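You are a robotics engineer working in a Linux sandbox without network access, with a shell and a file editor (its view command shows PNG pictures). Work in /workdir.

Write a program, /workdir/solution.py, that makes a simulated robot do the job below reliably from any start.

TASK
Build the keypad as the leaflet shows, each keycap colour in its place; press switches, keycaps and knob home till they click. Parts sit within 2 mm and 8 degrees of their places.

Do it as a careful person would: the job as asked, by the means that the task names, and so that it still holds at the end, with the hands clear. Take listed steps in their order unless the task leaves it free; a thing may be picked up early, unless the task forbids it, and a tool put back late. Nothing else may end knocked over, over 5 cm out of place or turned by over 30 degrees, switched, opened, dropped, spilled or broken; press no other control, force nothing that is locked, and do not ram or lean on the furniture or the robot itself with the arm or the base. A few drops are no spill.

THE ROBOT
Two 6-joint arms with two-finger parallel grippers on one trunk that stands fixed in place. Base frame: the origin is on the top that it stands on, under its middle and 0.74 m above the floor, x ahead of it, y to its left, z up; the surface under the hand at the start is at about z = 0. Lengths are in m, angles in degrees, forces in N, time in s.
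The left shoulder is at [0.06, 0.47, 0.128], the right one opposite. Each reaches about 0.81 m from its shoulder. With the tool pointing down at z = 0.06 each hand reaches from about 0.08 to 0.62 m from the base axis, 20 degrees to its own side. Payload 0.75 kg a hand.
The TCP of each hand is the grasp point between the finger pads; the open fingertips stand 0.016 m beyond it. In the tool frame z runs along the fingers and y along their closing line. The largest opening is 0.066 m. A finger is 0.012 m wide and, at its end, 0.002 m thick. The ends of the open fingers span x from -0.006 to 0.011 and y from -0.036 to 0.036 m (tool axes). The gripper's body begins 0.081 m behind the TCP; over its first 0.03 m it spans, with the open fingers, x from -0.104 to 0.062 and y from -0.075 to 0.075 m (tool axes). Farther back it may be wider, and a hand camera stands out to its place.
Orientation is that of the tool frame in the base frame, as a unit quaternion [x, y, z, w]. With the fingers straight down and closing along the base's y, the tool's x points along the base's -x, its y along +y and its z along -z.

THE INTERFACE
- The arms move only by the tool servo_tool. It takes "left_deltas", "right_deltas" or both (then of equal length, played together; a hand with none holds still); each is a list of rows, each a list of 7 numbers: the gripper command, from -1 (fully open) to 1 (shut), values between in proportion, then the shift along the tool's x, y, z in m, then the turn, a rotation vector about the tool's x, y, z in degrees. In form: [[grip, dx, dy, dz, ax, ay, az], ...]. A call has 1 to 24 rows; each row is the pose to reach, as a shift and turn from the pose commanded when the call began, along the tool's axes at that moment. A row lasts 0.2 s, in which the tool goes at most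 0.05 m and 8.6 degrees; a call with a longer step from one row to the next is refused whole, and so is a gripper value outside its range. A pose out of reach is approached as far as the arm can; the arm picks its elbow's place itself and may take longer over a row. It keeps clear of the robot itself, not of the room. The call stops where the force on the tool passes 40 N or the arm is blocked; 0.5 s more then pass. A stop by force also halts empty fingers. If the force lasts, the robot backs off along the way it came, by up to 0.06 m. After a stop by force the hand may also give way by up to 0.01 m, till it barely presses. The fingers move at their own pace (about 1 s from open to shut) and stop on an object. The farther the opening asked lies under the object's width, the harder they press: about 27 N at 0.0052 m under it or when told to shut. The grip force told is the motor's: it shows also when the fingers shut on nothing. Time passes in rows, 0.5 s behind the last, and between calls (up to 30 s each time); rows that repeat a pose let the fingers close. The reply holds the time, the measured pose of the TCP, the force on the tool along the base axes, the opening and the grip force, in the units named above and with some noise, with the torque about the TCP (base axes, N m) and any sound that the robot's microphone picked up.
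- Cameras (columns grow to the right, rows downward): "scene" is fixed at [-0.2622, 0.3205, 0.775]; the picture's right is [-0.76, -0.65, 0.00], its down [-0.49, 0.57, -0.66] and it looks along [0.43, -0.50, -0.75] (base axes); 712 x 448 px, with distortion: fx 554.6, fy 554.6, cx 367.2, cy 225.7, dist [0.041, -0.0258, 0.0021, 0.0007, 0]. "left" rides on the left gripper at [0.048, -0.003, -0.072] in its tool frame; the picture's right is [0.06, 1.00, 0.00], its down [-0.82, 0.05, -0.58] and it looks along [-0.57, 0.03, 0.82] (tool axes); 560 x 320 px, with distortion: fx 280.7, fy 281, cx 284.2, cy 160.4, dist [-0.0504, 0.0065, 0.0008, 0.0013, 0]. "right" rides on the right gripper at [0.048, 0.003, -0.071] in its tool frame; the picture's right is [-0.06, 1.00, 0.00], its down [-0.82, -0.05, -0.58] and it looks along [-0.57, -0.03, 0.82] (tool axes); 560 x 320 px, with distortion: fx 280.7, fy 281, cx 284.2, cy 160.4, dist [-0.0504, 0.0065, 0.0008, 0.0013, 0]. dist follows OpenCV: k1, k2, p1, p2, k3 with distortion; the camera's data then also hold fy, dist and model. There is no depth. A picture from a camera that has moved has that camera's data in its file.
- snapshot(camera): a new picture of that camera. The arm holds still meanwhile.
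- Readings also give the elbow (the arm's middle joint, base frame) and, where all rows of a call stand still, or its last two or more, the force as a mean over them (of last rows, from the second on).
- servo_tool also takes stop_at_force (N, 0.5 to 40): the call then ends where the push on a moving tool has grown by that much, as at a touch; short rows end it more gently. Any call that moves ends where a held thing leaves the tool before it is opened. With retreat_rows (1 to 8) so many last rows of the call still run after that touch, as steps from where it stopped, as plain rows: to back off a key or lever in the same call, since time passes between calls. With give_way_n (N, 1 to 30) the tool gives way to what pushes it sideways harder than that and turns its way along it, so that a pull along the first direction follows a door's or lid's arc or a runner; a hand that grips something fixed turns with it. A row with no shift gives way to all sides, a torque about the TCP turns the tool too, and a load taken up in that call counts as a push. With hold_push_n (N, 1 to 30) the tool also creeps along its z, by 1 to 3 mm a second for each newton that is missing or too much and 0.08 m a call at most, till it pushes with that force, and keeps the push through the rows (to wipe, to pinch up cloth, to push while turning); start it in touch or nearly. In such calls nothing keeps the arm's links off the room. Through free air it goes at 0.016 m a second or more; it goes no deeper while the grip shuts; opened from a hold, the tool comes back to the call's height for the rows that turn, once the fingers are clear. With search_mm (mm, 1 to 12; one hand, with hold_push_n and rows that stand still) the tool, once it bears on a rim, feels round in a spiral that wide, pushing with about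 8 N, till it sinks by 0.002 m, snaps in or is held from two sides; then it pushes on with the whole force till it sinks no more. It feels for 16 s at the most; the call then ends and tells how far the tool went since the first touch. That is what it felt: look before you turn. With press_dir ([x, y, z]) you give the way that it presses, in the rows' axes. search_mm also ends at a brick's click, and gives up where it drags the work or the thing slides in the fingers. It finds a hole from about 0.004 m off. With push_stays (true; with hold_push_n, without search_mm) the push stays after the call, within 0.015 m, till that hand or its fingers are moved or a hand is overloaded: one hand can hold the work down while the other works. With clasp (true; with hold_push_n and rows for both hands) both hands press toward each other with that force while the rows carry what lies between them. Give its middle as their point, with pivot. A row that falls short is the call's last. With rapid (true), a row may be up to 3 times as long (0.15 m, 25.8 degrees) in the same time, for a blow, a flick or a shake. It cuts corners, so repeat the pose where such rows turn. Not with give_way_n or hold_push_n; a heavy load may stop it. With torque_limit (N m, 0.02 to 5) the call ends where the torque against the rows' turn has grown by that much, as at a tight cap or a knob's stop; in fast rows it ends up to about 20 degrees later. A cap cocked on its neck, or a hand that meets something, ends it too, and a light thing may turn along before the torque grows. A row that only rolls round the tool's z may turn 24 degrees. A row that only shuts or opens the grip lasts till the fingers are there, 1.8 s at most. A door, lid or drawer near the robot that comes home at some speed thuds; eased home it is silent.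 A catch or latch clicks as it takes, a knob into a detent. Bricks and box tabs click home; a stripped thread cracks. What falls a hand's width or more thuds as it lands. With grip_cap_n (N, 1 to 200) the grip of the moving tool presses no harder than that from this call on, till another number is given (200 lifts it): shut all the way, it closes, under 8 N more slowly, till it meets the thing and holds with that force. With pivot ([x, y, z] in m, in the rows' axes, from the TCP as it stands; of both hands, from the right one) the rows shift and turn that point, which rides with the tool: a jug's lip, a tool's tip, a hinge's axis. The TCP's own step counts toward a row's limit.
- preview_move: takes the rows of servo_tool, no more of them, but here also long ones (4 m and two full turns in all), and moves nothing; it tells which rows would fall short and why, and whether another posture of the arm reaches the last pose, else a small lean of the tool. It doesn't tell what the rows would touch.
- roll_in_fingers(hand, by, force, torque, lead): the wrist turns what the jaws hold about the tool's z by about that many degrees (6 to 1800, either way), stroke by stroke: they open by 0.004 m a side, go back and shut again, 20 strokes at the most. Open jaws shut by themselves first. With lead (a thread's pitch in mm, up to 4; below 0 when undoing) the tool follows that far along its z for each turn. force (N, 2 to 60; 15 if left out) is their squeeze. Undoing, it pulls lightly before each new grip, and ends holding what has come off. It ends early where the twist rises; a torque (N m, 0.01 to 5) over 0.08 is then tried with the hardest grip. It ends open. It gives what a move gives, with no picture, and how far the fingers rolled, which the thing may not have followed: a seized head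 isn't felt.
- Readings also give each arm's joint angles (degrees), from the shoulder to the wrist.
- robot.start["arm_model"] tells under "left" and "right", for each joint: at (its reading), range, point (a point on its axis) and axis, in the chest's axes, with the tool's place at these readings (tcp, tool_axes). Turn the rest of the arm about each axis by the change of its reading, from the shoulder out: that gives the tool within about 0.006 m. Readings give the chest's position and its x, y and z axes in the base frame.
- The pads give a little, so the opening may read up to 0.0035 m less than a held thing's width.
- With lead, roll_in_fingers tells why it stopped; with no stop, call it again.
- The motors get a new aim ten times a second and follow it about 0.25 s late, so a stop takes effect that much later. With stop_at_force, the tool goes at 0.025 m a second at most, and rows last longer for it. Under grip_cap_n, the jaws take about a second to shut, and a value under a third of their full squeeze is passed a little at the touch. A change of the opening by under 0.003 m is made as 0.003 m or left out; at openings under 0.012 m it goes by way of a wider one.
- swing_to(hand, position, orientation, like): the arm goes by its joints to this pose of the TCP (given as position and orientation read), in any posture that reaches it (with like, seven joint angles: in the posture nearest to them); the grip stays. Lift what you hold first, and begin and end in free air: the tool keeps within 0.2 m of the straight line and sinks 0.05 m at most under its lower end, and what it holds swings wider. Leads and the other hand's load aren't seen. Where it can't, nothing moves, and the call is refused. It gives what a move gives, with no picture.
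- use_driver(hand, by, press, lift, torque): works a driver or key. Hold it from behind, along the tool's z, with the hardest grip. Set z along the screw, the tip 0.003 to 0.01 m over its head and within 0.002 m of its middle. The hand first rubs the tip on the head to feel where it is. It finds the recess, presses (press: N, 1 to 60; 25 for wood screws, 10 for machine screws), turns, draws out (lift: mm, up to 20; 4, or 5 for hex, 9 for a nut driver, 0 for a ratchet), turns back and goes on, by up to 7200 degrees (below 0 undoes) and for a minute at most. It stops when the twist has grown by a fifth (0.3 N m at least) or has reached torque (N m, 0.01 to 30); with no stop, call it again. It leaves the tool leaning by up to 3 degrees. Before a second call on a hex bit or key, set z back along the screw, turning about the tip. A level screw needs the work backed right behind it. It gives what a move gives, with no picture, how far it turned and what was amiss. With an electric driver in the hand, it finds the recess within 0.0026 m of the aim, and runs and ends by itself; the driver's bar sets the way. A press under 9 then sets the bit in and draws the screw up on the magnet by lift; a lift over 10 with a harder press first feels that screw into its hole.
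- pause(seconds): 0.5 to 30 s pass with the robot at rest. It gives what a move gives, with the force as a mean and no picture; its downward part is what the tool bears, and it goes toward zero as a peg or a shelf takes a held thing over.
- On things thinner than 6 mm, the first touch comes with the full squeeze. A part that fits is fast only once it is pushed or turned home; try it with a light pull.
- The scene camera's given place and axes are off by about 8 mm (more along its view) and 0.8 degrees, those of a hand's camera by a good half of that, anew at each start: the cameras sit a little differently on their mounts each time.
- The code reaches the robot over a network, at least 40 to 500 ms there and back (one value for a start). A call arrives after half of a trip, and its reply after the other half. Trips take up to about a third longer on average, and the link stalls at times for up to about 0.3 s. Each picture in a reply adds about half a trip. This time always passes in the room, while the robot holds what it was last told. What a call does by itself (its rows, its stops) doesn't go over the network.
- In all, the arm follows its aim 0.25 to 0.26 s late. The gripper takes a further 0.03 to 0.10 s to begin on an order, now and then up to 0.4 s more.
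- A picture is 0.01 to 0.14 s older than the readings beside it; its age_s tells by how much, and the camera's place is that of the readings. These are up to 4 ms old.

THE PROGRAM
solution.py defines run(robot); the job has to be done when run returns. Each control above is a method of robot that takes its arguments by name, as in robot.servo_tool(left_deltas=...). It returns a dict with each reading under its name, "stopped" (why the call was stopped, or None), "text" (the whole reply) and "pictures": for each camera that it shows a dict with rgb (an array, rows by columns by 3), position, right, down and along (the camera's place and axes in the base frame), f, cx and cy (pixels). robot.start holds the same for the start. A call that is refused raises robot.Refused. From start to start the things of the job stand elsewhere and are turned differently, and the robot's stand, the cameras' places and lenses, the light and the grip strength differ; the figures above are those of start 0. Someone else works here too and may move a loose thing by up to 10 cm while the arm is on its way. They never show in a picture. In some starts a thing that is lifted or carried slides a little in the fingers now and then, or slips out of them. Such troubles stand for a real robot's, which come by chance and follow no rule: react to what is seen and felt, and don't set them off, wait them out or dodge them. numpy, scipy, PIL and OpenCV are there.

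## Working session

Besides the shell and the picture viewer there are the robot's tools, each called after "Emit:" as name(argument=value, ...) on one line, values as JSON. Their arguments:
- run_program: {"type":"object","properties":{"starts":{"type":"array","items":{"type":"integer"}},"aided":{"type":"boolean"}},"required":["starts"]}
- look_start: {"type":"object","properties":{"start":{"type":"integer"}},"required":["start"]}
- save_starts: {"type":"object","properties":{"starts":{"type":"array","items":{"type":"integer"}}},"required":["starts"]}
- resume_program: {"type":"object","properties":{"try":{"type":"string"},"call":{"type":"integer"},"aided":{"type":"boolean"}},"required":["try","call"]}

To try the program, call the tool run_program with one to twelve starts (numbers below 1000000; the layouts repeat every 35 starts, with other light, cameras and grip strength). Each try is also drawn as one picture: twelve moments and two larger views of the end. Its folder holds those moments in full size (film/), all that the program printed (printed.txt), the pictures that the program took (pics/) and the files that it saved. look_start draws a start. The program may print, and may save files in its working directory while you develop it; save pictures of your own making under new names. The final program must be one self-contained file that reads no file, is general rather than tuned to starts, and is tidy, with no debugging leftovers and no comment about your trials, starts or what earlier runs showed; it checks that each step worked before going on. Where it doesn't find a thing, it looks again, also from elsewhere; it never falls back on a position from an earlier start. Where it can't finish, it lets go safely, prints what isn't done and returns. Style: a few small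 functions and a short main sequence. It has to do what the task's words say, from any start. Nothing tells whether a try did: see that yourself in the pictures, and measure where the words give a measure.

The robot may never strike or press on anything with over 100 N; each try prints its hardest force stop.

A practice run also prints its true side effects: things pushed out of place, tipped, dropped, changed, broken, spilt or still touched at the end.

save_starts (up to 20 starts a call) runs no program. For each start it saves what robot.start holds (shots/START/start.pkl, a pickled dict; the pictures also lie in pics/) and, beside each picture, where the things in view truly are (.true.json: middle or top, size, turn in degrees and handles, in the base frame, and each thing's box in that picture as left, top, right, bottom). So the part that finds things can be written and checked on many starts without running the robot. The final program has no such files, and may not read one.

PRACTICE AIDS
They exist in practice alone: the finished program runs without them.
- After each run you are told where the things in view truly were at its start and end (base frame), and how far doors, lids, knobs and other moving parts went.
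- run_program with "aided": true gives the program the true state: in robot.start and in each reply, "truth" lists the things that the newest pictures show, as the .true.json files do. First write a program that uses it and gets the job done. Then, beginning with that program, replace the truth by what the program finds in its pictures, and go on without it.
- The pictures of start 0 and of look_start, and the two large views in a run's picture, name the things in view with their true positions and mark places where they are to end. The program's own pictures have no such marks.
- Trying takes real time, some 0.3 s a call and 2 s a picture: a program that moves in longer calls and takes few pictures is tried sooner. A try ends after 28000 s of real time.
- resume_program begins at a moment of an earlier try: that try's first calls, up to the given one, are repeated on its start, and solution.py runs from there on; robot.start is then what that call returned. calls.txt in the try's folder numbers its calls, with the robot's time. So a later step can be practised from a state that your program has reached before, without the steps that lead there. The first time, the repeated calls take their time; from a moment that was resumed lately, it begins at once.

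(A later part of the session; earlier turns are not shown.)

```bash
cd /workdir; wc -l src/*; cat tools/build.sh; cat src/70_job.py
```

```text
  116 src/10_kin.py
  147 src/20_shapes.py
  279 src/30_vision.py
  238 src/40_arm.py
  134 src/50_room.py
  133 src/55_finding.py
  105 src/57_fallen.py
  344 src/60_bench.py
  456 src/70_job.py
 1952 total
#!/bin/bash
# usage: build.sh [dev tail]
cd /workdir
if [ -z "$1" ]; then cat src/*.py > solution.py; else cat src/*.py tools/dev.py "$@" > solution.py; fi
python -c "import ast;ast.parse(open('solution.py').read())" && wc -l solution.py


# ---------------------------------------------------------------- planning

# A grip is an arm and its tool's pose in the frame of the part.
Grip = namedtuple("Grip", "arm tool")
Choice = namedtuple("Choice", "cost turn skew play")
Plan = namedtuple("Plan", "part grip take rest seat")
ROOMY, SNUG = 11, 5.5
AWKWARD = 1.5
TILTS = np.array([0, -8, 8, -15, 15, -22, 22, -29, 29, -35, 36, 43]) * DEG
SKEWS = np.array([-34, -25, -13, 13, 25, 34]) * DEG
RESTS = sorted(((x, y) for x in np.arange(0.19, 0.4, 0.04) for y in np.arange(-0.3, 0.11, 0.04)),
               key=lambda xy: np.hypot(xy[0] - 0.28, xy[1] + 0.12))


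def grasp(kind, tilt):
    return tips_at((0, 0, (kind.grip + max(0, 5.5 * abs(np.sin(tilt)) - 1.5)) * MM), 0.0, tilt)


def tilt_of(tool):
    return np.arctan2(tool[0, 2], -tool[2, 2])


class Planner:
    def __init__(self, bench):
        self.bench, self.room = bench, bench.room
        self.failures = []

    def choose(self, grip, kind, place, but=None, skews=(0.0,), play=ROOMY, force=0):
        """The easiest turn about the vertical for holding a part at a place; a skew takes it across its corners."""
        boxes, tilt = [box for box in self.bench.boxes(but) if distance_between(box[0], place) < 0.22], tilt_of(grip.tool)

        def pose_for(turn, skew):
            return grip.arm, place @ flat(0, 0, turn + skew) @ grip.tool, opening(kind, play, skew)

        choices = sorted(Choice(self.room.strain(*pose_for(turn, skew), boxes) + 2 * tilt ** 2 + max(0, tilt) + 3 * skew ** 2, turn, skew, play)
                         for turn in np.arange(kind.turns) * 2 * np.pi / kind.turns for skew in skews)
        possible = (choice for choice in choices[:5] if choice.cost < np.inf and self.room.allows(*pose_for(choice.turn, choice.skew), force))
        return next(possible, Choice(np.inf, 0.0, 0.0, play))

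    def choose_seat(self, grip, kind, xy):
        """Likewise for a socket; where nothing else will do, the fingers go into the gap between two seated parts."""
        place = self.bench.case.place() @ in_case(xy, min(kind.home + 3, kind.entered))
        extra = 1.5 * sum(arm is grip.arm and abs(tilt_of(tool) - tilt_of(grip.tool)) < 5 * DEG for arm, tool in self.failures)
        choice = self.choose(grip, kind, place, play=SNUG, force=20)
        if choice.cost == np.inf:
            choice, extra = self.choose(grip, kind, place, play=1.5, force=20), extra + 2
        return choice._replace(cost=choice.cost + extra)

    def plan_press(self, kind, xy):
        """The grip and turn with which an empty hand comes down on a socket most easily."""
        grips = [Grip(arm, grasp(kind, tilt)) for arm in self.bench.arms for tilt in TILTS]
        seat, grip = min(((self.choose_seat(grip, kind, xy), grip) for grip in grips),
                         key=lambda way: way[0].cost + (way[1].arm is not self.bench.arm))
        if seat.cost == np.inf:
            raise Stuck("a socket is out of reach")
        return grip, seat.turn

    def takes(self, parts, grips, skews):
        """Ways to get one of these parts into a hand, by their grips: cost, part and choice."""
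        ways = [[(self.choose(grip, part.kind, part.place(), part, skews), part) for part in parts] for grip in grips]
        return [min(((choice.cost + 0.3 / part.trust + 0.4 * (grip.arm is not self.bench.arm), part, choice) for choice, part in way),
                    key=lambda take: take[0]) for grip, way in zip(grips, ways)]

    def rests(self, kind):
        """Free places on the table."""
        for x, y in RESTS:
            if all(np.max(np.abs(apply(inverse(place), (x, y, 0))) - size) > 0.028 for place, size in self.bench.boxes()):
                yield from (flat(x, y, yaw * DEG) for yaw in (0, 45)[:1 + (kind is not KNOB)])

    def rest_for(self, part):
        """The first free place on which the held part can be put down."""
        grip = Grip(part.holder, inverse(part.place()))
        for rest in self.rests(part.kind):
            if self.choose(grip, part.kind, rest).cost < np.inf:
                return rest
        raise Stuck("there is no room for the " + part.name)

    def worst_seat(self, case, limit=np.inf):
        """The strain at the most awkward socket that is left, with the case at this place; it stops counting at a limit."""
        boxes, worst = self.bench.boxes(case=case)[:2 + len(self.bench.seated)], 0
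        for name, xy in STEPS[len(self.bench.seated):]:
            kind = kind_of(name)
            worst = max(worst, min(
                self.room.strain(arm, case @ in_case(xy, kind.entered, turn) @ grasp(kind, tilt), opening(kind, SNUG), boxes) + tilt ** 2
                for arm, tilt, turn in product(self.bench.arms, TILTS, np.arange(kind.turns) * 2 * np.pi / kind.turns)))
            boxes.append((case @ in_case(xy, kind.home), half_size(kind)))
            if worst > limit:
                break
        return worst

    def free_way(self, places):
        """Whether the case can slide through these places without nearing a loose part, the mast or an arm's base."""
        things = [(part.place()[:3, 3], 0.025) for part in self.bench.parts] + [(arm.shoulder, 0.1) for arm in self.bench.arms]
        for point, berth in [*things, (np.zeros(3), 0.06)]:
            gaps = [np.linalg.norm((np.abs(apply(inverse(place), point)[:2]) - (0.066, 0.039)).clip(0)) for place in places]
            if min(gaps) < min(berth, gaps[0] - MM):
                return False
        return True

    def plan_slide(self):
        """How to slide the case a little, so that all sockets can be reached: the part to hold it by, the grip, and its way."""
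        start, ways = self.bench.case.place(), []
        for step, turn in product([np.zeros(3), *circle(80, 0, corners=16) * MM], np.array([0, -12, 12, -24, 24]) * DEG):
            way = [pose(share * step) @ start @ flat(0, 0, share * turn) for share in np.linspace(0, 1, 5)]
            if self.free_way(way):
                ways.append((self.worst_seat(way[-1], AWKWARD), way))
        for _, way in sorted((way for way in ways if way[0] < AWKWARD), key=lambda way: way[0]):
            for (part, xy), arm, tilt, turn in product(self.bench.seated, self.bench.arms, TILTS, np.arange(4) * np.pi / 2):
                tool, width = in_case(xy, part.kind.home + 1.5, turn) @ grasp(part.kind, tilt), opening(part.kind, SNUG)
                if all(self.room.strain(arm, case @ tool, width, self.bench.boxes(part, case)) < AWKWARD
                       and self.room.allows(arm, case @ tool, width, 0) for case in way):
                    note("SLIDE", part.name, arm.side, tilt / DEG, _, start, way[-1])
                    return part, Grip(arm, tool), way
        return None

    def plan_rescue(self, part):
        """How to take a fallen part so that it can be tipped nearest to upright: grip, choice and the angle to tip it by."""
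        shifts = np.array([(0, 0, 0), (0, 0, 2.5), (-3, 0, 0), (3, 0, 0), (0, 0, 5), (-3, 0, 3), (3, 0, 3)]) * MM
        for skews, count, play in (((0.0,), 2, ROOMY), ((0.0, *SKEWS), 4, ROOMY), ((0.0, *SKEWS), 7, 3)):
            ways = []
            for arm, tilt, turn, shift in product(self.bench.arms, TILTS, np.arange(4) * np.pi / 2, shifts[:count]):
                grip = Grip(arm, pose(shift) @ grasp(part.kind, tilt))
                choice = self.choose(grip, part.kind._replace(turns=1), part.place() @ flat(0, 0, turn), part, skews, play)
                leans = np.array([np.arccos(about_y(tilt - end)[2] @ about_z(-turn) @ part.stance[:, 2] * 0.9999) for end in TILTS])
                costs = choice.cost + 8 * (leans - 15 * DEG).clip(0) + TILTS ** 2 + 200 * np.linalg.norm(shift) + (arm is not self.bench.arm)
                ways.append((costs.min(), grip, choice._replace(turn=turn), tilt - TILTS[costs.argmin()]))
            cost, grip, choice, angle = min(ways, key=lambda way: way[0])
            if cost < np.inf:
                note("RESCUE", part.name, grip.arm.side, tilt_of(grip.tool) / DEG, cost, choice, angle / DEG)
                return grip, choice, angle
        raise Lost(part)

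    def plan(self, parts, xy, straight=True):
        """Which part to take and how, and where to rest it for another grip if it can't go straight in."""
        kind, held = parts[0].kind, self.bench.held()
        grips = [Grip(arm, grasp(kind, tilt)) for arm in self.bench.arms for tilt in TILTS]
        if held:
            takes = [(np.inf, None, None)] * len(grips) + [(0.0, held, None)]
            grips.append(Grip(held.holder, inverse(held.place())))
        else:
            takes = self.takes(parts, grips, (0.0,))
            if min(take[0] for take in takes) == np.inf and kind is not KNOB:
                takes, straight = self.takes(parts, grips, SKEWS), False
        taking = np.array([take[0] for take in takes])
        if taking.min() == np.inf:
            raise Lost(parts[0])
        seats = [self.choose_seat(grip, kind, xy) for grip in grips]
        seating = np.array([seat.cost for seat in seats])
        costs, best_rest, least = taking + (seating if straight else np.inf), None, taking.min() + seating.min()
        for rest in self.rests(kind):
            if costs.min() <= least + 2.5:
                break
            resting = np.array([self.choose(grip, kind, rest).cost for grip in grips])
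            by_rest = taking + resting + (resting + seating)[:2 * len(TILTS)].min() + 1.5
            least += 0.1
            if by_rest.min() < costs.min():
                costs, best_rest = by_rest, rest
        if costs.min() == np.inf:
            raise Stuck("the place of the " + parts[0].name + " is out of reach")
        grip, (_, part, choice) = grips[costs.argmin()], takes[costs.argmin()]
        note("PLAN", part.name, grip.arm.side, tilt_of(grip.tool) / DEG, costs.min(), best_rest, choice and choice.skew / DEG)
        return Plan(part, grip, choice, best_rest, seats[costs.argmin()])


# ---------------------------------------------------------------- the job

HOVER = 47 * MM
MISHAPS = (Blocked, Slipped, Lost, Stuck)


class Job:
    def __init__(self, robot):
        self.bench = Bench(robot)
        self.room, self.case, self.planner = self.bench.room, self.bench.case, Planner(self.bench)
        self.last_seen, self.known, self.socket_in_doubt, self.slides_left = np.array([0.25, -0.15]), 1, False, 2

    def line_up(self, arm, goal, within, weights=(1, 1, 0)):
        """Comes down to goal(0) until the fingertips land that near to it; gives how much too high they are."""
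        lead = np.zeros(3)
        for attempt in range(6):
            if not (arm.move(pose(lead) @ goal(5.5 * MM), 0.004) and arm.move(pose(lead) @ goal(0), 0.0015)):
                raise Blocked()
            miss = apply(arm.tool(), TIPS) - apply(goal(0), TIPS)
            note("line", miss / MM)
            if np.linalg.norm(miss * weights) < within * (1 + 0.15 * attempt):
                break
            lead -= 0.2 * miss * weights
        return miss[2]

    def pick(self, part, grip, choice):
        bench, arm, width = self.bench, grip.arm, opening(part.kind, choice.play, choice.skew)

        def goal(height):
            return raised(part.place() @ flat(0, 0, choice.turn + choice.skew) @ grip.tool, height + 0.6 * MM)

        self.last_seen = part.place()[:2, 3]
        bench.use(arm)
        arm.set_opening(width + 0.008)
        self.room.travel(arm, lifted(goal(0), 0.05))
        if part.recognised(bench.look()):
            arm.set_opening(width)
            arm.move(goal(0.02))
        elif part.recognised(bench.look_from_above(part.place()[:2, 3], 0.15, 24 * DEG, heading(arm.tool()) + 2)):
            arm.set_opening(width)
            self.room.travel(arm, goal(0.02))
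        else:
            raise Lost(part)
        part.recognised(bench.look())
        self.line_up(arm, goal, 1.5 * MM, (1, 1, 1))
        arm.shut(GENTLE)
        note("grasp", inverse(goal(-0.6 * MM)) @ arm.tool(), arm.width * 1000)
        if not part.feels_right(arm.width, choice.skew):
            arm.open_to(width)
            raise Lost(part)
        self.take_up(part, grip, choice.skew)
        arm.move(raised(arm.tool(), 0.02))
        self.bench.look()

    def take_up(self, part, grip, skew=0.0):
        """From now on the part rides with the fingers, which have shut on it and turned it square to themselves."""
        hold = inverse(grip.tool)
        hold[[0, 2], 3] = (inverse(grip.arm.tool()) @ part.place())[[0, 2], 3]
        part.put(hold @ flat(0, 0, -skew / 2), part.TAKEN + spread(2, 0, 0, 17) * abs(skew) / SKEWS[-1], grip.arm)

    def let_go(self, part, place, play):
        arm = part.holder
        arm.relax()
        arm.open_to(opening(part.kind, play))
        part.put(place, spread(2, 0.2, 0.1, 4))
        self.last_seen = place[:2, 3]
        arm.move(raised(arm.tool(), 0.028))

    def put_down(self, part, rest):
        arm = part.holder
        place = rest @ flat(0, 0, self.planner.choose(Grip(arm, inverse(part.place())), part.kind, rest).turn)
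        self.room.travel(arm, raised(place @ inverse(part.place()), 0.03))
        self.bench.look()
        arm.move(raised(place @ inverse(part.place()), 0.006))
        arm.lower((arm.tool() @ part.place())[2, 3])
        note("rest", arm.tool() @ part.place(), arm.force)
        self.let_go(part, levelled(arm.tool() @ part.place()), ROOMY)

    def insert(self, part, socket):
        """Sets the held part into its socket and presses it as far as the grip allows; tells whether it went in."""
        arm, kind, clicks, aim = part.holder, part.kind, part.holder.clicks, np.zeros(2)

        def goal(height):
            return socket(kind.mouth + 2.5) @ pose((*aim, height)) @ inverse(part.place())

        def foot():
            """In mm, how far off the middle and how high the part's foot is, and whether it is seen to stand upright."""
            self.bench.look_at_case()
            place = inverse(socket(0)) @ arm.tool() @ part.place()
            return place[:2, 3] / MM, place[2, 3] / MM, part.hold_known and place[2, 2] > np.cos(7 * DEG)

        self.room.travel(arm, goal(HOVER - (kind.mouth + 2.5) * MM))
        foot()
        arm.squeeze = FIRM
        for _ in range(5):
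            if self.room.margin(arm, goal(0), arm.width, berth=0) < -0.004:
                break
            arm.move(goal(5.5 * MM), 0.006)
            foot()
            arm.lower(self.line_up(arm, goal, kind.within * MM) + (kind.mouth + 2.5 - kind.entered) * MM)
            miss, depth, upright = foot()
            note("down", np.r_[miss, depth], arm.force, arm.clicks - clicks, upright)
            entered = upright and depth < kind.entered and np.hypot(*miss) < 2.5
            if arm.clicks == clicks and (entered or upright and np.hypot(*miss) < kind.within + 0.3):
                arm.press((depth - kind.home) * MM)
                miss, depth, upright = foot()
                note("pressed", arm.clicks - clicks, np.r_[miss, depth], upright)
            if arm.clicks > clicks or entered or upright and (depth < kind.entered + 0.2 or kind is CAP and np.hypot(*miss) < 0.6):
                return True
            arm.relax()
            aim = 0.5 * aim - 0.35 * np.clip(miss, -1, 1) * MM
        arm.move(lifted(arm.tool(), CRUISE))
        return False

    def tap(self, part, grip, socket):
        """Presses a part with the tips of the shut fingers; tells whether it clicked."""
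        arm, clicks, tilt = grip.arm, grip.arm.clicks, tilt_of(grip.tool)

        def goal(height):
            above = socket(part.kind.home + part.kind.top + 3.5) @ tips_at((0, 0, height), 0.0, tilt)
            return above @ pose((-np.sign(tilt + 0.1) * 2.5 * MM, 0, 0))

        self.bench.look_at_case()
        arm.open_to(0)
        arm.lower(self.line_up(arm, goal, 1 * MM) + 2.5 * MM)
        if arm.clicks == clicks:
            arm.press(way=0.01)
        note("tapped", arm.clicks - clicks, inverse(goal(-2.5 * MM)) @ arm.tool())
        arm.relax()
        arm.move(raised(arm.tool(), 0.02))
        arm.open_to(opening(part.kind, SNUG))
        return arm.clicks > clicks

    def comes_away(self, part, grip, socket):
        """Tries a part with a light pull: the fingers slide off one that is fast, and lift one that is not."""
        arm = grip.arm
        part.put(socket(part.kind.home + 0.5), spread(1, 1.5, 2, 3))
        if not part.observe(self.bench.look_at_case(), 0.55):
            raise Lost(part)
        self.line_up(arm, lambda height: raised(socket(part.kind.home + 1) @ grip.tool, height), 1.2 * MM, (1, 1, 1))
        arm.shut(LIGHT)
        gripped = arm.width
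        self.take_up(part, grip)
        try:
            lifted_freely = arm.move(raised(arm.tool(), 0.02), 0.002)
        except Slipped:
            lifted_freely = False
        note("pulled", gripped * 1000, arm.width * 1000, lifted_freely)
        if gripped < (part.kind.width - 4) * MM:
            raise Lost(part)
        return lifted_freely and arm.width > gripped - 2 * MM

    def socket(self, xy, turn):
        """The pose of a part's foot at a socket, as a function of its height in mm."""
        return lambda height: self.case.place() @ in_case(xy, height, turn)

    def press_home(self, part, grip, xy, socket, clicked):
        """Sees to it that a part in its socket is fast, by its click or else by a pull; tells whether it is."""
        if not (clicked or self.tap(part, grip, socket)):
            if self.comes_away(part, grip, socket):
                return False
            grip.arm.open_to(opening(part.kind, SNUG))
        self.bench.add_seated(part, xy)
        note("SEATED", part.name, int(clicked))
        return True

    def seat(self, part, xy, turn):
        """Puts the held part in; tells whether it has gone home."""
        arm, clicks, socket = part.holder, part.holder.clicks, self.socket(xy, turn)
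        if not self.insert(part, socket):
            return False
        grip = Grip(arm, grasp(part.kind, tilt_of(inverse(socket(0)) @ arm.tool())))
        self.let_go(part, socket(part.kind.home), SNUG)
        return self.press_home(part, grip, xy, socket, arm.clicks > clicks)

    def seat_dropped(self, part, xy):
        """Likewise for a part that has dropped into its socket by itself."""
        grip, turn = self.planner.plan_press(part.kind, xy)
        socket = self.socket(xy, turn)
        self.bench.use(grip.arm)
        grip.arm.set_opening(opening(part.kind, SNUG))
        self.room.travel(grip.arm, socket(part.kind.home + 28) @ grip.tool)
        return self.press_home(part, grip, xy, socket, clicked=False)

    def rescue(self, part):
        """Carries a fallen part to a free place and tips it toward upright; there it has to be found anew."""
        grip, choice, angle = self.planner.plan_rescue(part)
        self.pick(part, grip, choice)
        part.tip(choice.turn, angle)
        self.put_down(part, self.planner.rest_for(part))
        self.bench.parts.remove(part)
        return False

    def slide_case(self, part, grip, way):
        """Holds the case by a part that has clicked home, and slides it over the table."""
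        bench, arm, width = self.bench, grip.arm, opening(part.kind, SNUG)

        def goal(height):
            return raised(self.case.place() @ grip.tool, height)

        bench.use(arm)
        arm.set_opening(width)
        self.room.travel(arm, goal(0.03))
        bench.look_at_case()
        arm.move(goal(0.015))
        bench.look_at_case()
        self.line_up(arm, goal, 1.2 * MM, (1, 1, 1))
        arm.shut(FIRM)
        self.slides_left, bench.case_known = self.slides_left - 1, False
        with suppress(Slipped):
            arm.follow([arm.joints_for(case @ grip.tool) for case in way[1:]], 0.003)
        note("slid", arm.tool() @ inverse(grip.tool), arm.force, arm.width)
        arm.relax()
        arm.open_to(width)
        arm.move(raised(arm.tool(), 0.028))

    def attempt(self, name, xy, straight):
        """Finds and takes a part, then seats it or rests it for another grip; tells whether it is seated."""
        bench = self.bench
        bench.arm.squeeze = GENTLE
        bench.search_case()
        if not bench.held():
            if self.socket_in_doubt and (part := bench.spot_in_socket(name, xy)):
                bench.parts.append(part)
                return self.rescue(part) if isinstance(part, Fallen) else self.seat_dropped(part, xy)
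            self.socket_in_doubt = False
            if self.slides_left and bench.seated and self.planner.worst_seat(self.case.place()) > AWKWARD:
                if slide := self.planner.plan_slide():
                    self.slide_case(*slide)
                    return False
            bench.search_parts(name, self.known, self.last_seen)
            self.known = len(bench.candidates(name))
        if not bench.held() and bench.arm.width > 0.04:
            bench.arm.open_to(0.03)
        if isinstance(bench.candidates(name)[0], Fallen):
            return self.rescue(bench.candidates(name)[0])
        plan = self.planner.plan(bench.candidates(name), xy, straight)
        if not plan.part.holder:
            self.pick(plan.part, plan.grip, plan.take)
        if plan.rest is not None:
            self.put_down(plan.part, plan.rest)
            return False
        self.planner.failures.append(plan.grip)
        self.socket_in_doubt = True
        return self.seat(plan.part, xy, plan.seat.turn)

    def fit_part(self, name, xy):
        """One step of the leaflet, begun anew wherever something is not as expected."""
        bench, straight = self.bench, True
        self.planner.failures.clear()
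        bench.dismissed.clear()
        self.known, self.socket_in_doubt = max(1, len(bench.candidates(name))), False
        for _ in range(22):
            try:
                if self.attempt(name, xy, straight):
                    return
                straight = not bench.held()
            except Lost as lost:
                note("LOST", getattr(lost.thing, "name", "case"))
                bench.forget(lost.thing)
                straight = True
            except Slipped:
                note("SLIPPED", bench.held() and bench.held().name, bench.arm.tool())
                self.last_seen, straight = bench.arm.tool()[:2, 3], True
                if bench.held():
                    bench.forget(bench.held())
            except Blocked:
                note("BLOCKED")
        raise Stuck("the " + name + " would not go in")

    def withdraw(self):
        """Puts down whatever is still in the hand, and takes the hand clear of the bench."""
        part = self.bench.held()
        if part:
            with suppress(*MISHAPS):
                self.put_down(part, self.planner.rest_for(part))
        with suppress(*MISHAPS):
            self.bench.park(self.bench.arm)


def run(robot):
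    job, done = Job(robot), 0
    try:
        job.bench.survey()
        for name, xy in STEPS:
            job.fit_part(name, xy)
            done += 1
    except (*MISHAPS, robot.Refused) as reason:
        print("Stopped:", repr(reason), "- not done:", ", ".join(name for name, _ in STEPS[done:]))
    job.withdraw()
```

```bash
cd /workdir; cat src/60_bench.py
```

```text
# ---------------------------------------------------------------- the bench

SPOTS = [(x, y) for x, way in ((0.40, 1), (0.25, -1), (0.10, 1)) for y in (-0.45, -0.25, -0.05, 0.15)[::way] if (x, y) != (0.10, -0.45)]
LOOKOUT = 0.25


class Lost(Exception):
    """A thing is not where it was known to be."""

    def __init__(self, thing):
        super().__init__()
        self.thing = thing


class Stuck(Exception):
    """The job can't be taken further."""


class Part(Thing):
    TAKEN, CREPT, SLID = np.array([[1, 0.4, 1, 0.3, 0.5, 1], [0.15, 0.05, 0.15, 0, 0.15, 0.1],
                                   [3, 0.5, 3, 0.5, 10, 5]]) * np.repeat([MM, DEG], 3)

    def __init__(self, estimate, name, place, trust):
        super().__init__(estimate, shape_of(name))
        self.name, self.kind, self.trust, self.hold_known = name, kind_of(name), trust, False
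        self.size, self.slimmest = half_size(self.kind), (self.kind.width - 6) * MM
        self.put(place, spread(5, 0.2, 0.1, 4))

    def recognised(self, shot):
        """Finds the part more exactly in a close picture; tells whether it is there and what it was taken for."""
        fit = self.observe(shot, 0.45, tries=30)
        note("confirm", fit and fit.support, fit and fit.twist[:3] / MM, fit and part_name(shot, fit.view, self.kind))
        return fit is not None and looks_like(shot, fit, self.name)

    def feels_right(self, width, skew):
        """Whether fingers that have shut gently on the part can stand this far apart."""
        return opening(self.kind, -3.5) < width < opening(self.kind, 1, skew)

    def check_hold(self, shot):
        """Finds how the part lies in the fingers: as before, or else where it has slid to."""
        self.estimate.blur(self.index, self.CREPT)
        before = self.place()
        fit = self.observe(shot, tries=2)
        if not fit:
            self.put(before, self.SLID, self.holder)
            fit = self.observe(shot, tries=60)
            note("SLID", fit and fit.support, inverse(before) @ self.place())
            if not fit:
                self.put(before, self.TAKEN, self.holder)
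        self.hold_known = fit is not None
        note("hold", fit and fit.support, inverse(self.origin) @ self.place(), self.holder.width * 1000)


class Fallen(Part):
    """A part that does not stand on the table as it should. Its frame is level, and lies under its middle."""

    SLACK = np.diag(spread(0.7, 0.7, 5, 3) ** 2)

    def __init__(self, estimate, name, place, lean):
        super().__init__(estimate, name, place, trust=np.inf)
        self.upright, self.slimmest = self.shape, 5 * MM
        self.put(place, spread(2, 1, 0.1, 4))
        self.lay(about_y(lean))

    def lay(self, stance):
        placing = pose(rotation=stance) @ pose((0, 0, -self.kind.body / 2))
        self.stance, self.middle = stance, -apply(placing, np.vstack(self.upright.solids))[:, 2].min()
        placing = raised(placing, self.middle)
        self.shape = Shape(apply(placing, self.upright.edges), [apply(placing, solid) for solid in self.upright.solids])
        self.size = np.abs(np.vstack(self.shape.solids)).max(axis=0) * MM
        self.kind = self.kind._replace(grip=max(3, self.middle - 3.5), turns=4)

    def tip(self, turn, angle):
        """The fingers have taken it at that turn; from now on it counts as level once they have tipped it by an angle."""
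        middle = self.place() @ pose((0, 0, self.middle * MM), about_y(-angle))
        self.lay(about_y(angle) @ about_z(-turn) @ self.stance)
        self.put(middle @ pose((0, 0, -self.middle * MM)), self.TAKEN, self.holder)

    def recognised(self, shot):
        fit = self.observe(shot, 0.55)
        note("confirm fallen", fit and fit.support, fit and fit.twist[:3] / MM)
        return True

    def feels_right(self, width, skew):
        return width > self.slimmest

    def check_hold(self, shot):
        """It is carried without a look."""


class Bench:
    """The arms and the things on the table, as far as they are known."""

    def __init__(self, robot):
        self.estimate, self.room = Estimate(), Room()
        self.arms = [Arm(robot, side, self.estimate) for side in ("right", "left")]
        self.case, self.case_known = Thing(self.estimate, case_shape(), 45), False
        self.parts, self.seated, self.doubted, self.dismissed = [], [], [], []
        self.arm, self.calibrated = self.arms[0], set()

    def boxes(self, but=None, case=None):
        """The room taken by the case, its shaft and the parts, as places and half sizes; the case may be thought elsewhere."""
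        case = self.case.place() if case is None else case
        found = [(case, np.array([66, 39, PLATE]) * MM), (case @ in_case(SHAFT, 0), np.array([3, 3, 32]) * MM)]
        found += [(case @ in_case(xy, part.kind.home), part.size) for part, xy in self.seated if part is not but]
        return found + [(part.place(), part.size) for part in self.parts if part is not but and not part.holder]

    def held(self):
        return next((part for part in self.parts if part.holder), None)

    def forget(self, thing):
        if thing is self.case:
            self.case_known = False
        else:
            self.parts.remove(thing)
            (self.dismissed if isinstance(thing, Fallen) else self.doubted).append(thing.place())

    def wanted(self, name):
        return sum(step == name for step, _ in STEPS) - sum(part.name == name for part, _ in self.seated)

    def candidates(self, name):
        """The part in the hand, or else the likeliest parts of that name, as many as are still to go in."""
        named = sorted((part for part in self.parts if part.name == name), key=lambda part: -part.trust)
        return [self.held()] if self.held() else named[:self.wanted(name)]

    def add_seated(self, part, xy):
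        self.parts.remove(part)
        self.seated.append((part, xy))
        self.case.shape = case_shape([(part.shape, (*xy, part.kind.home)) for part, xy in self.seated])

    # the arms

    def park(self, arm):
        self.room.travel(arm, pointing_down((0.33, 0.44 * arm.outward, 0.2), 0.0), height=0.12)

    def can_see(self, arm, xy):
        return self.room.vantage(arm, np.r_[xy, 0.01], 0.17) is not None

    def use(self, arm):
        """Makes an arm the working one. At its first use it is calibrated, on the case or else on a part that it can see."""
        if arm is not self.arm:
            self.park(self.arm)
            self.arm = arm
        if not arm.mount_readings:
            arm.calibrate_mount()
        if self.case_known and arm not in self.calibrated:
            things = [self.case, *sorted(self.parts, key=lambda part: distance_between(part.place(), pose(arm.shoulder)))]
            for thing in [thing for thing in things if self.can_see(arm, thing.place()[:2, 3])][:3]:
                if self.study(thing, 0.2, 5):
                    break

    def turn_to(self, xy):
        """With empty hands, changes arms if only the other one can see a place."""
        if not self.held():
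            self.use(next((arm for arm in (self.arm, *self.arms) if self.can_see(arm, xy)), self.arm))
            self.arm.set_opening(OPENING)

    # looking

    def look(self):
        """A picture in which the part in the hand, if any, is checked and then covered."""
        shot, part = self.arm.look(), self.held()
        if part:
            if self.arm.width < part.slimmest:
                raise Lost(part)
            part.check_hold(shot)
            shot.cover_solid(part.expected_in(shot)[0], np.vstack(part.shape.solids) * MM)
        return shot

    def look_from_above(self, xy, distance, slant=0.0, yaw=None):
        tool = self.room.vantage(self.arm, np.r_[xy, 0.01], distance, slant, yaw)
        if tool is not None:
            with suppress(Blocked):
                self.room.travel(self.arm, tool)
        return self.look()

    def look_again(self, *view):
        """Likewise in a search; the case, if it shows, corrects the camera's place."""
        shot = self.look_from_above(*view)
        self.cover_leaflets(shot)
        if self.case_known:
            self.case.observe(shot, 0.7)
        return shot

    def study(self, thing, distance, views):
        """Looks at a thing from several sides, which calibrates the arm; tells whether it was there.

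        As a wrong first match would spoil all others, each picture has a chance to come first.
        """
        shots = [self.look_from_above(thing.place()[:2, 3], distance, 24 * DEG, heading(self.arm.tool()) + np.pi + 1.3 * (view > 0))
                 for view in range(views)]
        estimate = self.estimate
        outcomes = [(views / 2, estimate.mean, estimate.covariance)]
        for first in range(views):
            seen, estimate.mean, estimate.covariance = 0, *map(np.copy, outcomes[0][1:])
            for shot in shots[first:] + shots[:first]:
                self.arm.drift(0.6)
                fit = thing.observe(shot, 0.6, tries=40)
                note("study", fit and fit.support, fit and fit.matched, self.estimate.mean[self.arm.index[:9]] / DEG)
                seen += fit is not None
            outcomes.append((seen, estimate.mean, estimate.covariance))
            if seen == views:
                break
        seen, estimate.mean, estimate.covariance = max(outcomes, key=lambda outcome: outcome[0])
        if seen > views / 2:
            self.calibrated.add(self.arm)
        return seen > views / 2

    def look_at_case(self, shot=None):
        """Follows the case, which a touch may have nudged."""
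        shot = shot or self.look()
        for nudge in (0.3, 4):
            self.estimate.blur(self.case.index, spread(nudge, 0, 0, 0.6 * nudge))
            fit = self.case.observe(shot, 0.55)
            if fit:
                note("case", fit.support, fit.matched, fit.twist[:3] / MM)
                return shot
        raise Lost(self.case)

    def cover_leaflets(self, shot):
        for foot, half_width in self.room.leaflets:
            if half_width < 0.3:
                board = np.array([(z * np.tan(LEAFLET_LEAN), y, z) for z in (0, LEAFLET_HEIGHT) for y in (-half_width, half_width)])
                shot.cover_solid(inverse(shot.camera()) @ foot, board, 1)

    def spot_case(self, shots, views):
        """Takes the likeliest case in these pictures, if a closer look bears it out."""
        for matched, place in sorted((find_case(shot, self.case.shape) for shot in shots), key=lambda found: -found[0])[:3]:
            note("spot case", matched, place)
            if matched > 120 and not self.case_known:
                self.turn_to(place[:2, 3])
                self.case.put(place, spread(25, 0.2, 0.05, 5))
                self.case_known = self.study(self.case, 0.17, views)

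    def spot_parts(self, shots):
        """Adds the parts that these pictures show and that are not known yet."""
        sightings, keypad = [], np.r_[rectangle(134, 80, 0), rectangle(134, 80, PLATE), rectangle(114, 60, 37)] * MM
        for shot in map(copy, shots):
            shot.cover_solid(inverse(shot.camera()) @ self.case.place(), keypad, 1)
            sightings += find_parts(shot)
        trusts = [sum(support - 0.5 for other, at, support in sightings if other == name and distance_between(at, place) < 0.012)
                  - 0.1 * sum(distance_between(at, place) < 0.018 for at in self.doubted) for name, place, _ in sightings]
        for trust, (name, place, _) in sorted(zip(trusts, sightings), key=lambda item: -item[0] - item[1][2]):
            if trust > 0.18 and all(part.holder or distance_between(part.place(), place) > 0.018 for part in self.parts):
                self.parts.append(Part(self.estimate, name, place, trust))
                note("found", name, trust, place[:2, 3] * 1000)

    def examine(self, name, point):
        """Looks at a point from three sides: how surely such a part lies there, its place and its lean."""
        self.turn_to(point[:2])
        yaws = heading(self.arm.tool()) + np.array([3, 5, 1]) * np.pi / 3
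        score, place, lean = Stances(name, self.case.place()).best((self.look_again(point[:2], 0.15, 24 * DEG, yaw) for yaw in yaws), point)
        note("stance", name, score, place, lean / DEG)
        return score, place, lean

    def spot_fallen(self, shot, name, lost_at):
        """Adds a part of that name, however it lies, if closer looks bear out what a picture suggests.

        Near the place where it was lost less proof will do, and still less at a second chance.
        """
        def near(point, others, reach):
            return sum(np.linalg.norm(point[:2] - other[:2, 3]) < reach for other in others)

        stances = Stances(name, self.case.place())
        known = [part.place() for part in self.parts]
        known += [self.case.place() @ in_case(xy, 0) for part, xy in self.seated if part.kind is not SWITCH or name == "switch"]
        points = [point for point in stances.blobs(shot)
                  if self.room.on_open_table(point) and not near(point, known, 0.011) and near(point, self.dismissed, 0.011) < 2]
        hints = sorted(((stances.match(shot, point)[:, 0].max(), point) for point in points[:8]), key=lambda hint: -hint[0])
        note("hints", [(round(hint, 2), point * 1000) for hint, point in hints[:4]])
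        for point in [point for hint, point in hints[:2] if hint > 0.9]:
            score, place, lean = self.examine(name, point)
            benefit = 0.4 * (1 + near(point, self.dismissed, 0.011)) * (np.linalg.norm(point[:2] - lost_at) < 0.12)
            if score + benefit > stances.kind.sure and not near(place[:2, 3], known, 0.009 if lean else 0.017):
                self.parts.append(Fallen(self.estimate, name, place, lean))
                return
            self.dismissed += [pose(point)] * (1 + (score < 0.4))

    def spot_in_socket(self, name, xy):
        """The part of that name that has dropped into a socket, straight or askew; None if there is none."""
        def socket():
            return self.case.place() @ in_case(xy, kind_of(name).entered)

        self.parts = [part for part in self.parts if distance_between(part.place(), socket()) > 0.012]
        self.turn_to(socket()[:2, 3])
        for turn in (0, 2):
            shot = self.look_at_case(self.look_from_above(socket()[:2, 3], 0.15, 24 * DEG, heading(self.arm.tool()) + turn))
            straight = fit_at(shot, shape_of(name), socket(), spread(0.3, 2, 1.5, 2))
            askew = fit_at(shot, shape_of(name), socket(), spread(2, 3, 15, 15), tries=60)
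            note("SOCKET", *[(round(fit.support, 2), fit.matched, part_name(shot, fit.view, kind_of(name)), fit.twist / np.repeat([MM, DEG], 3)) for fit in (straight, askew)])
            if looks_like(shot, straight, name) and straight.support > askew.support - 0.07:
                return Part(self.estimate, name, socket(), np.inf)
            if looks_like(shot, askew, name):
                _, place, lean = self.examine(name, apply(shot.camera() @ askew.view, (0, 0, kind_of(name).body / 2 * MM)))
                return Fallen(self.estimate, name, place, lean)
        return None

    def survey(self):
        """Looks over the whole bench: for the case, which calibrates the arm, then for the leaflet and the parts."""
        self.park(self.arms[1])
        self.use(self.arm)
        shots = [self.look_from_above(spot, LOOKOUT) for spot in SPOTS]
        self.spot_case(shots, 4)
        self.search_case()
        for shot in shots:
            self.case.observe(shot, 0.7)
        foot = find_leaflet(shots)
        if foot is not None:
            self.room.leaflets[0] = (foot, LEAFLET_WIDTH / 2 + 0.004)
        for shot in shots:
            self.cover_leaflets(shot)
        self.room.wall = find_wall(shots) or self.room.wall
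        self.spot_parts(shots)

    def look_around(self, near):
        """Pictures as long as they are asked for: first near a place, then everywhere and from other sides."""
        spots = sorted(SPOTS, key=lambda spot: np.linalg.norm(spot - near))
        views = [(near, 0.2, 0.0, None), (near, 0.19, 24 * DEG, 2.5), (near, 0.19, 24 * DEG, -1.0)]
        views += [(spot, LOOKOUT, 0.0, None) for spot in spots]
        for shift, yaw in (((0.04, 0.07), 2.5), ((-0.03, -0.05), -1.0)):
            views += [(np.add(spot, shift), 0.19, 24 * DEG, yaw) for spot in spots]
        for view in views:
            self.turn_to(view[0])
            yield self.look_again(*view)

    def search_case(self):
        shots = self.look_around(self.case.place()[:2, 3])
        while not self.case_known:
            shot = next(shots, None)
            if shot is None:
                raise Stuck("the keypad case was not found")
            self.spot_case([shot], 3)

    def search_parts(self, name, count, near):
        """Looks until so many parts of that name are known, standing or fallen, or until it has looked everywhere."""
        shots = self.look_around(near)
        while len(self.candidates(name)) < count and (shot := next(shots, None)):
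            self.spot_parts([shot])
            if len(self.candidates(name)) < self.wanted(name):
                self.spot_fallen(shot, name, near)
        if not self.candidates(name):
            raise Stuck("the " + name + " was not found")
```

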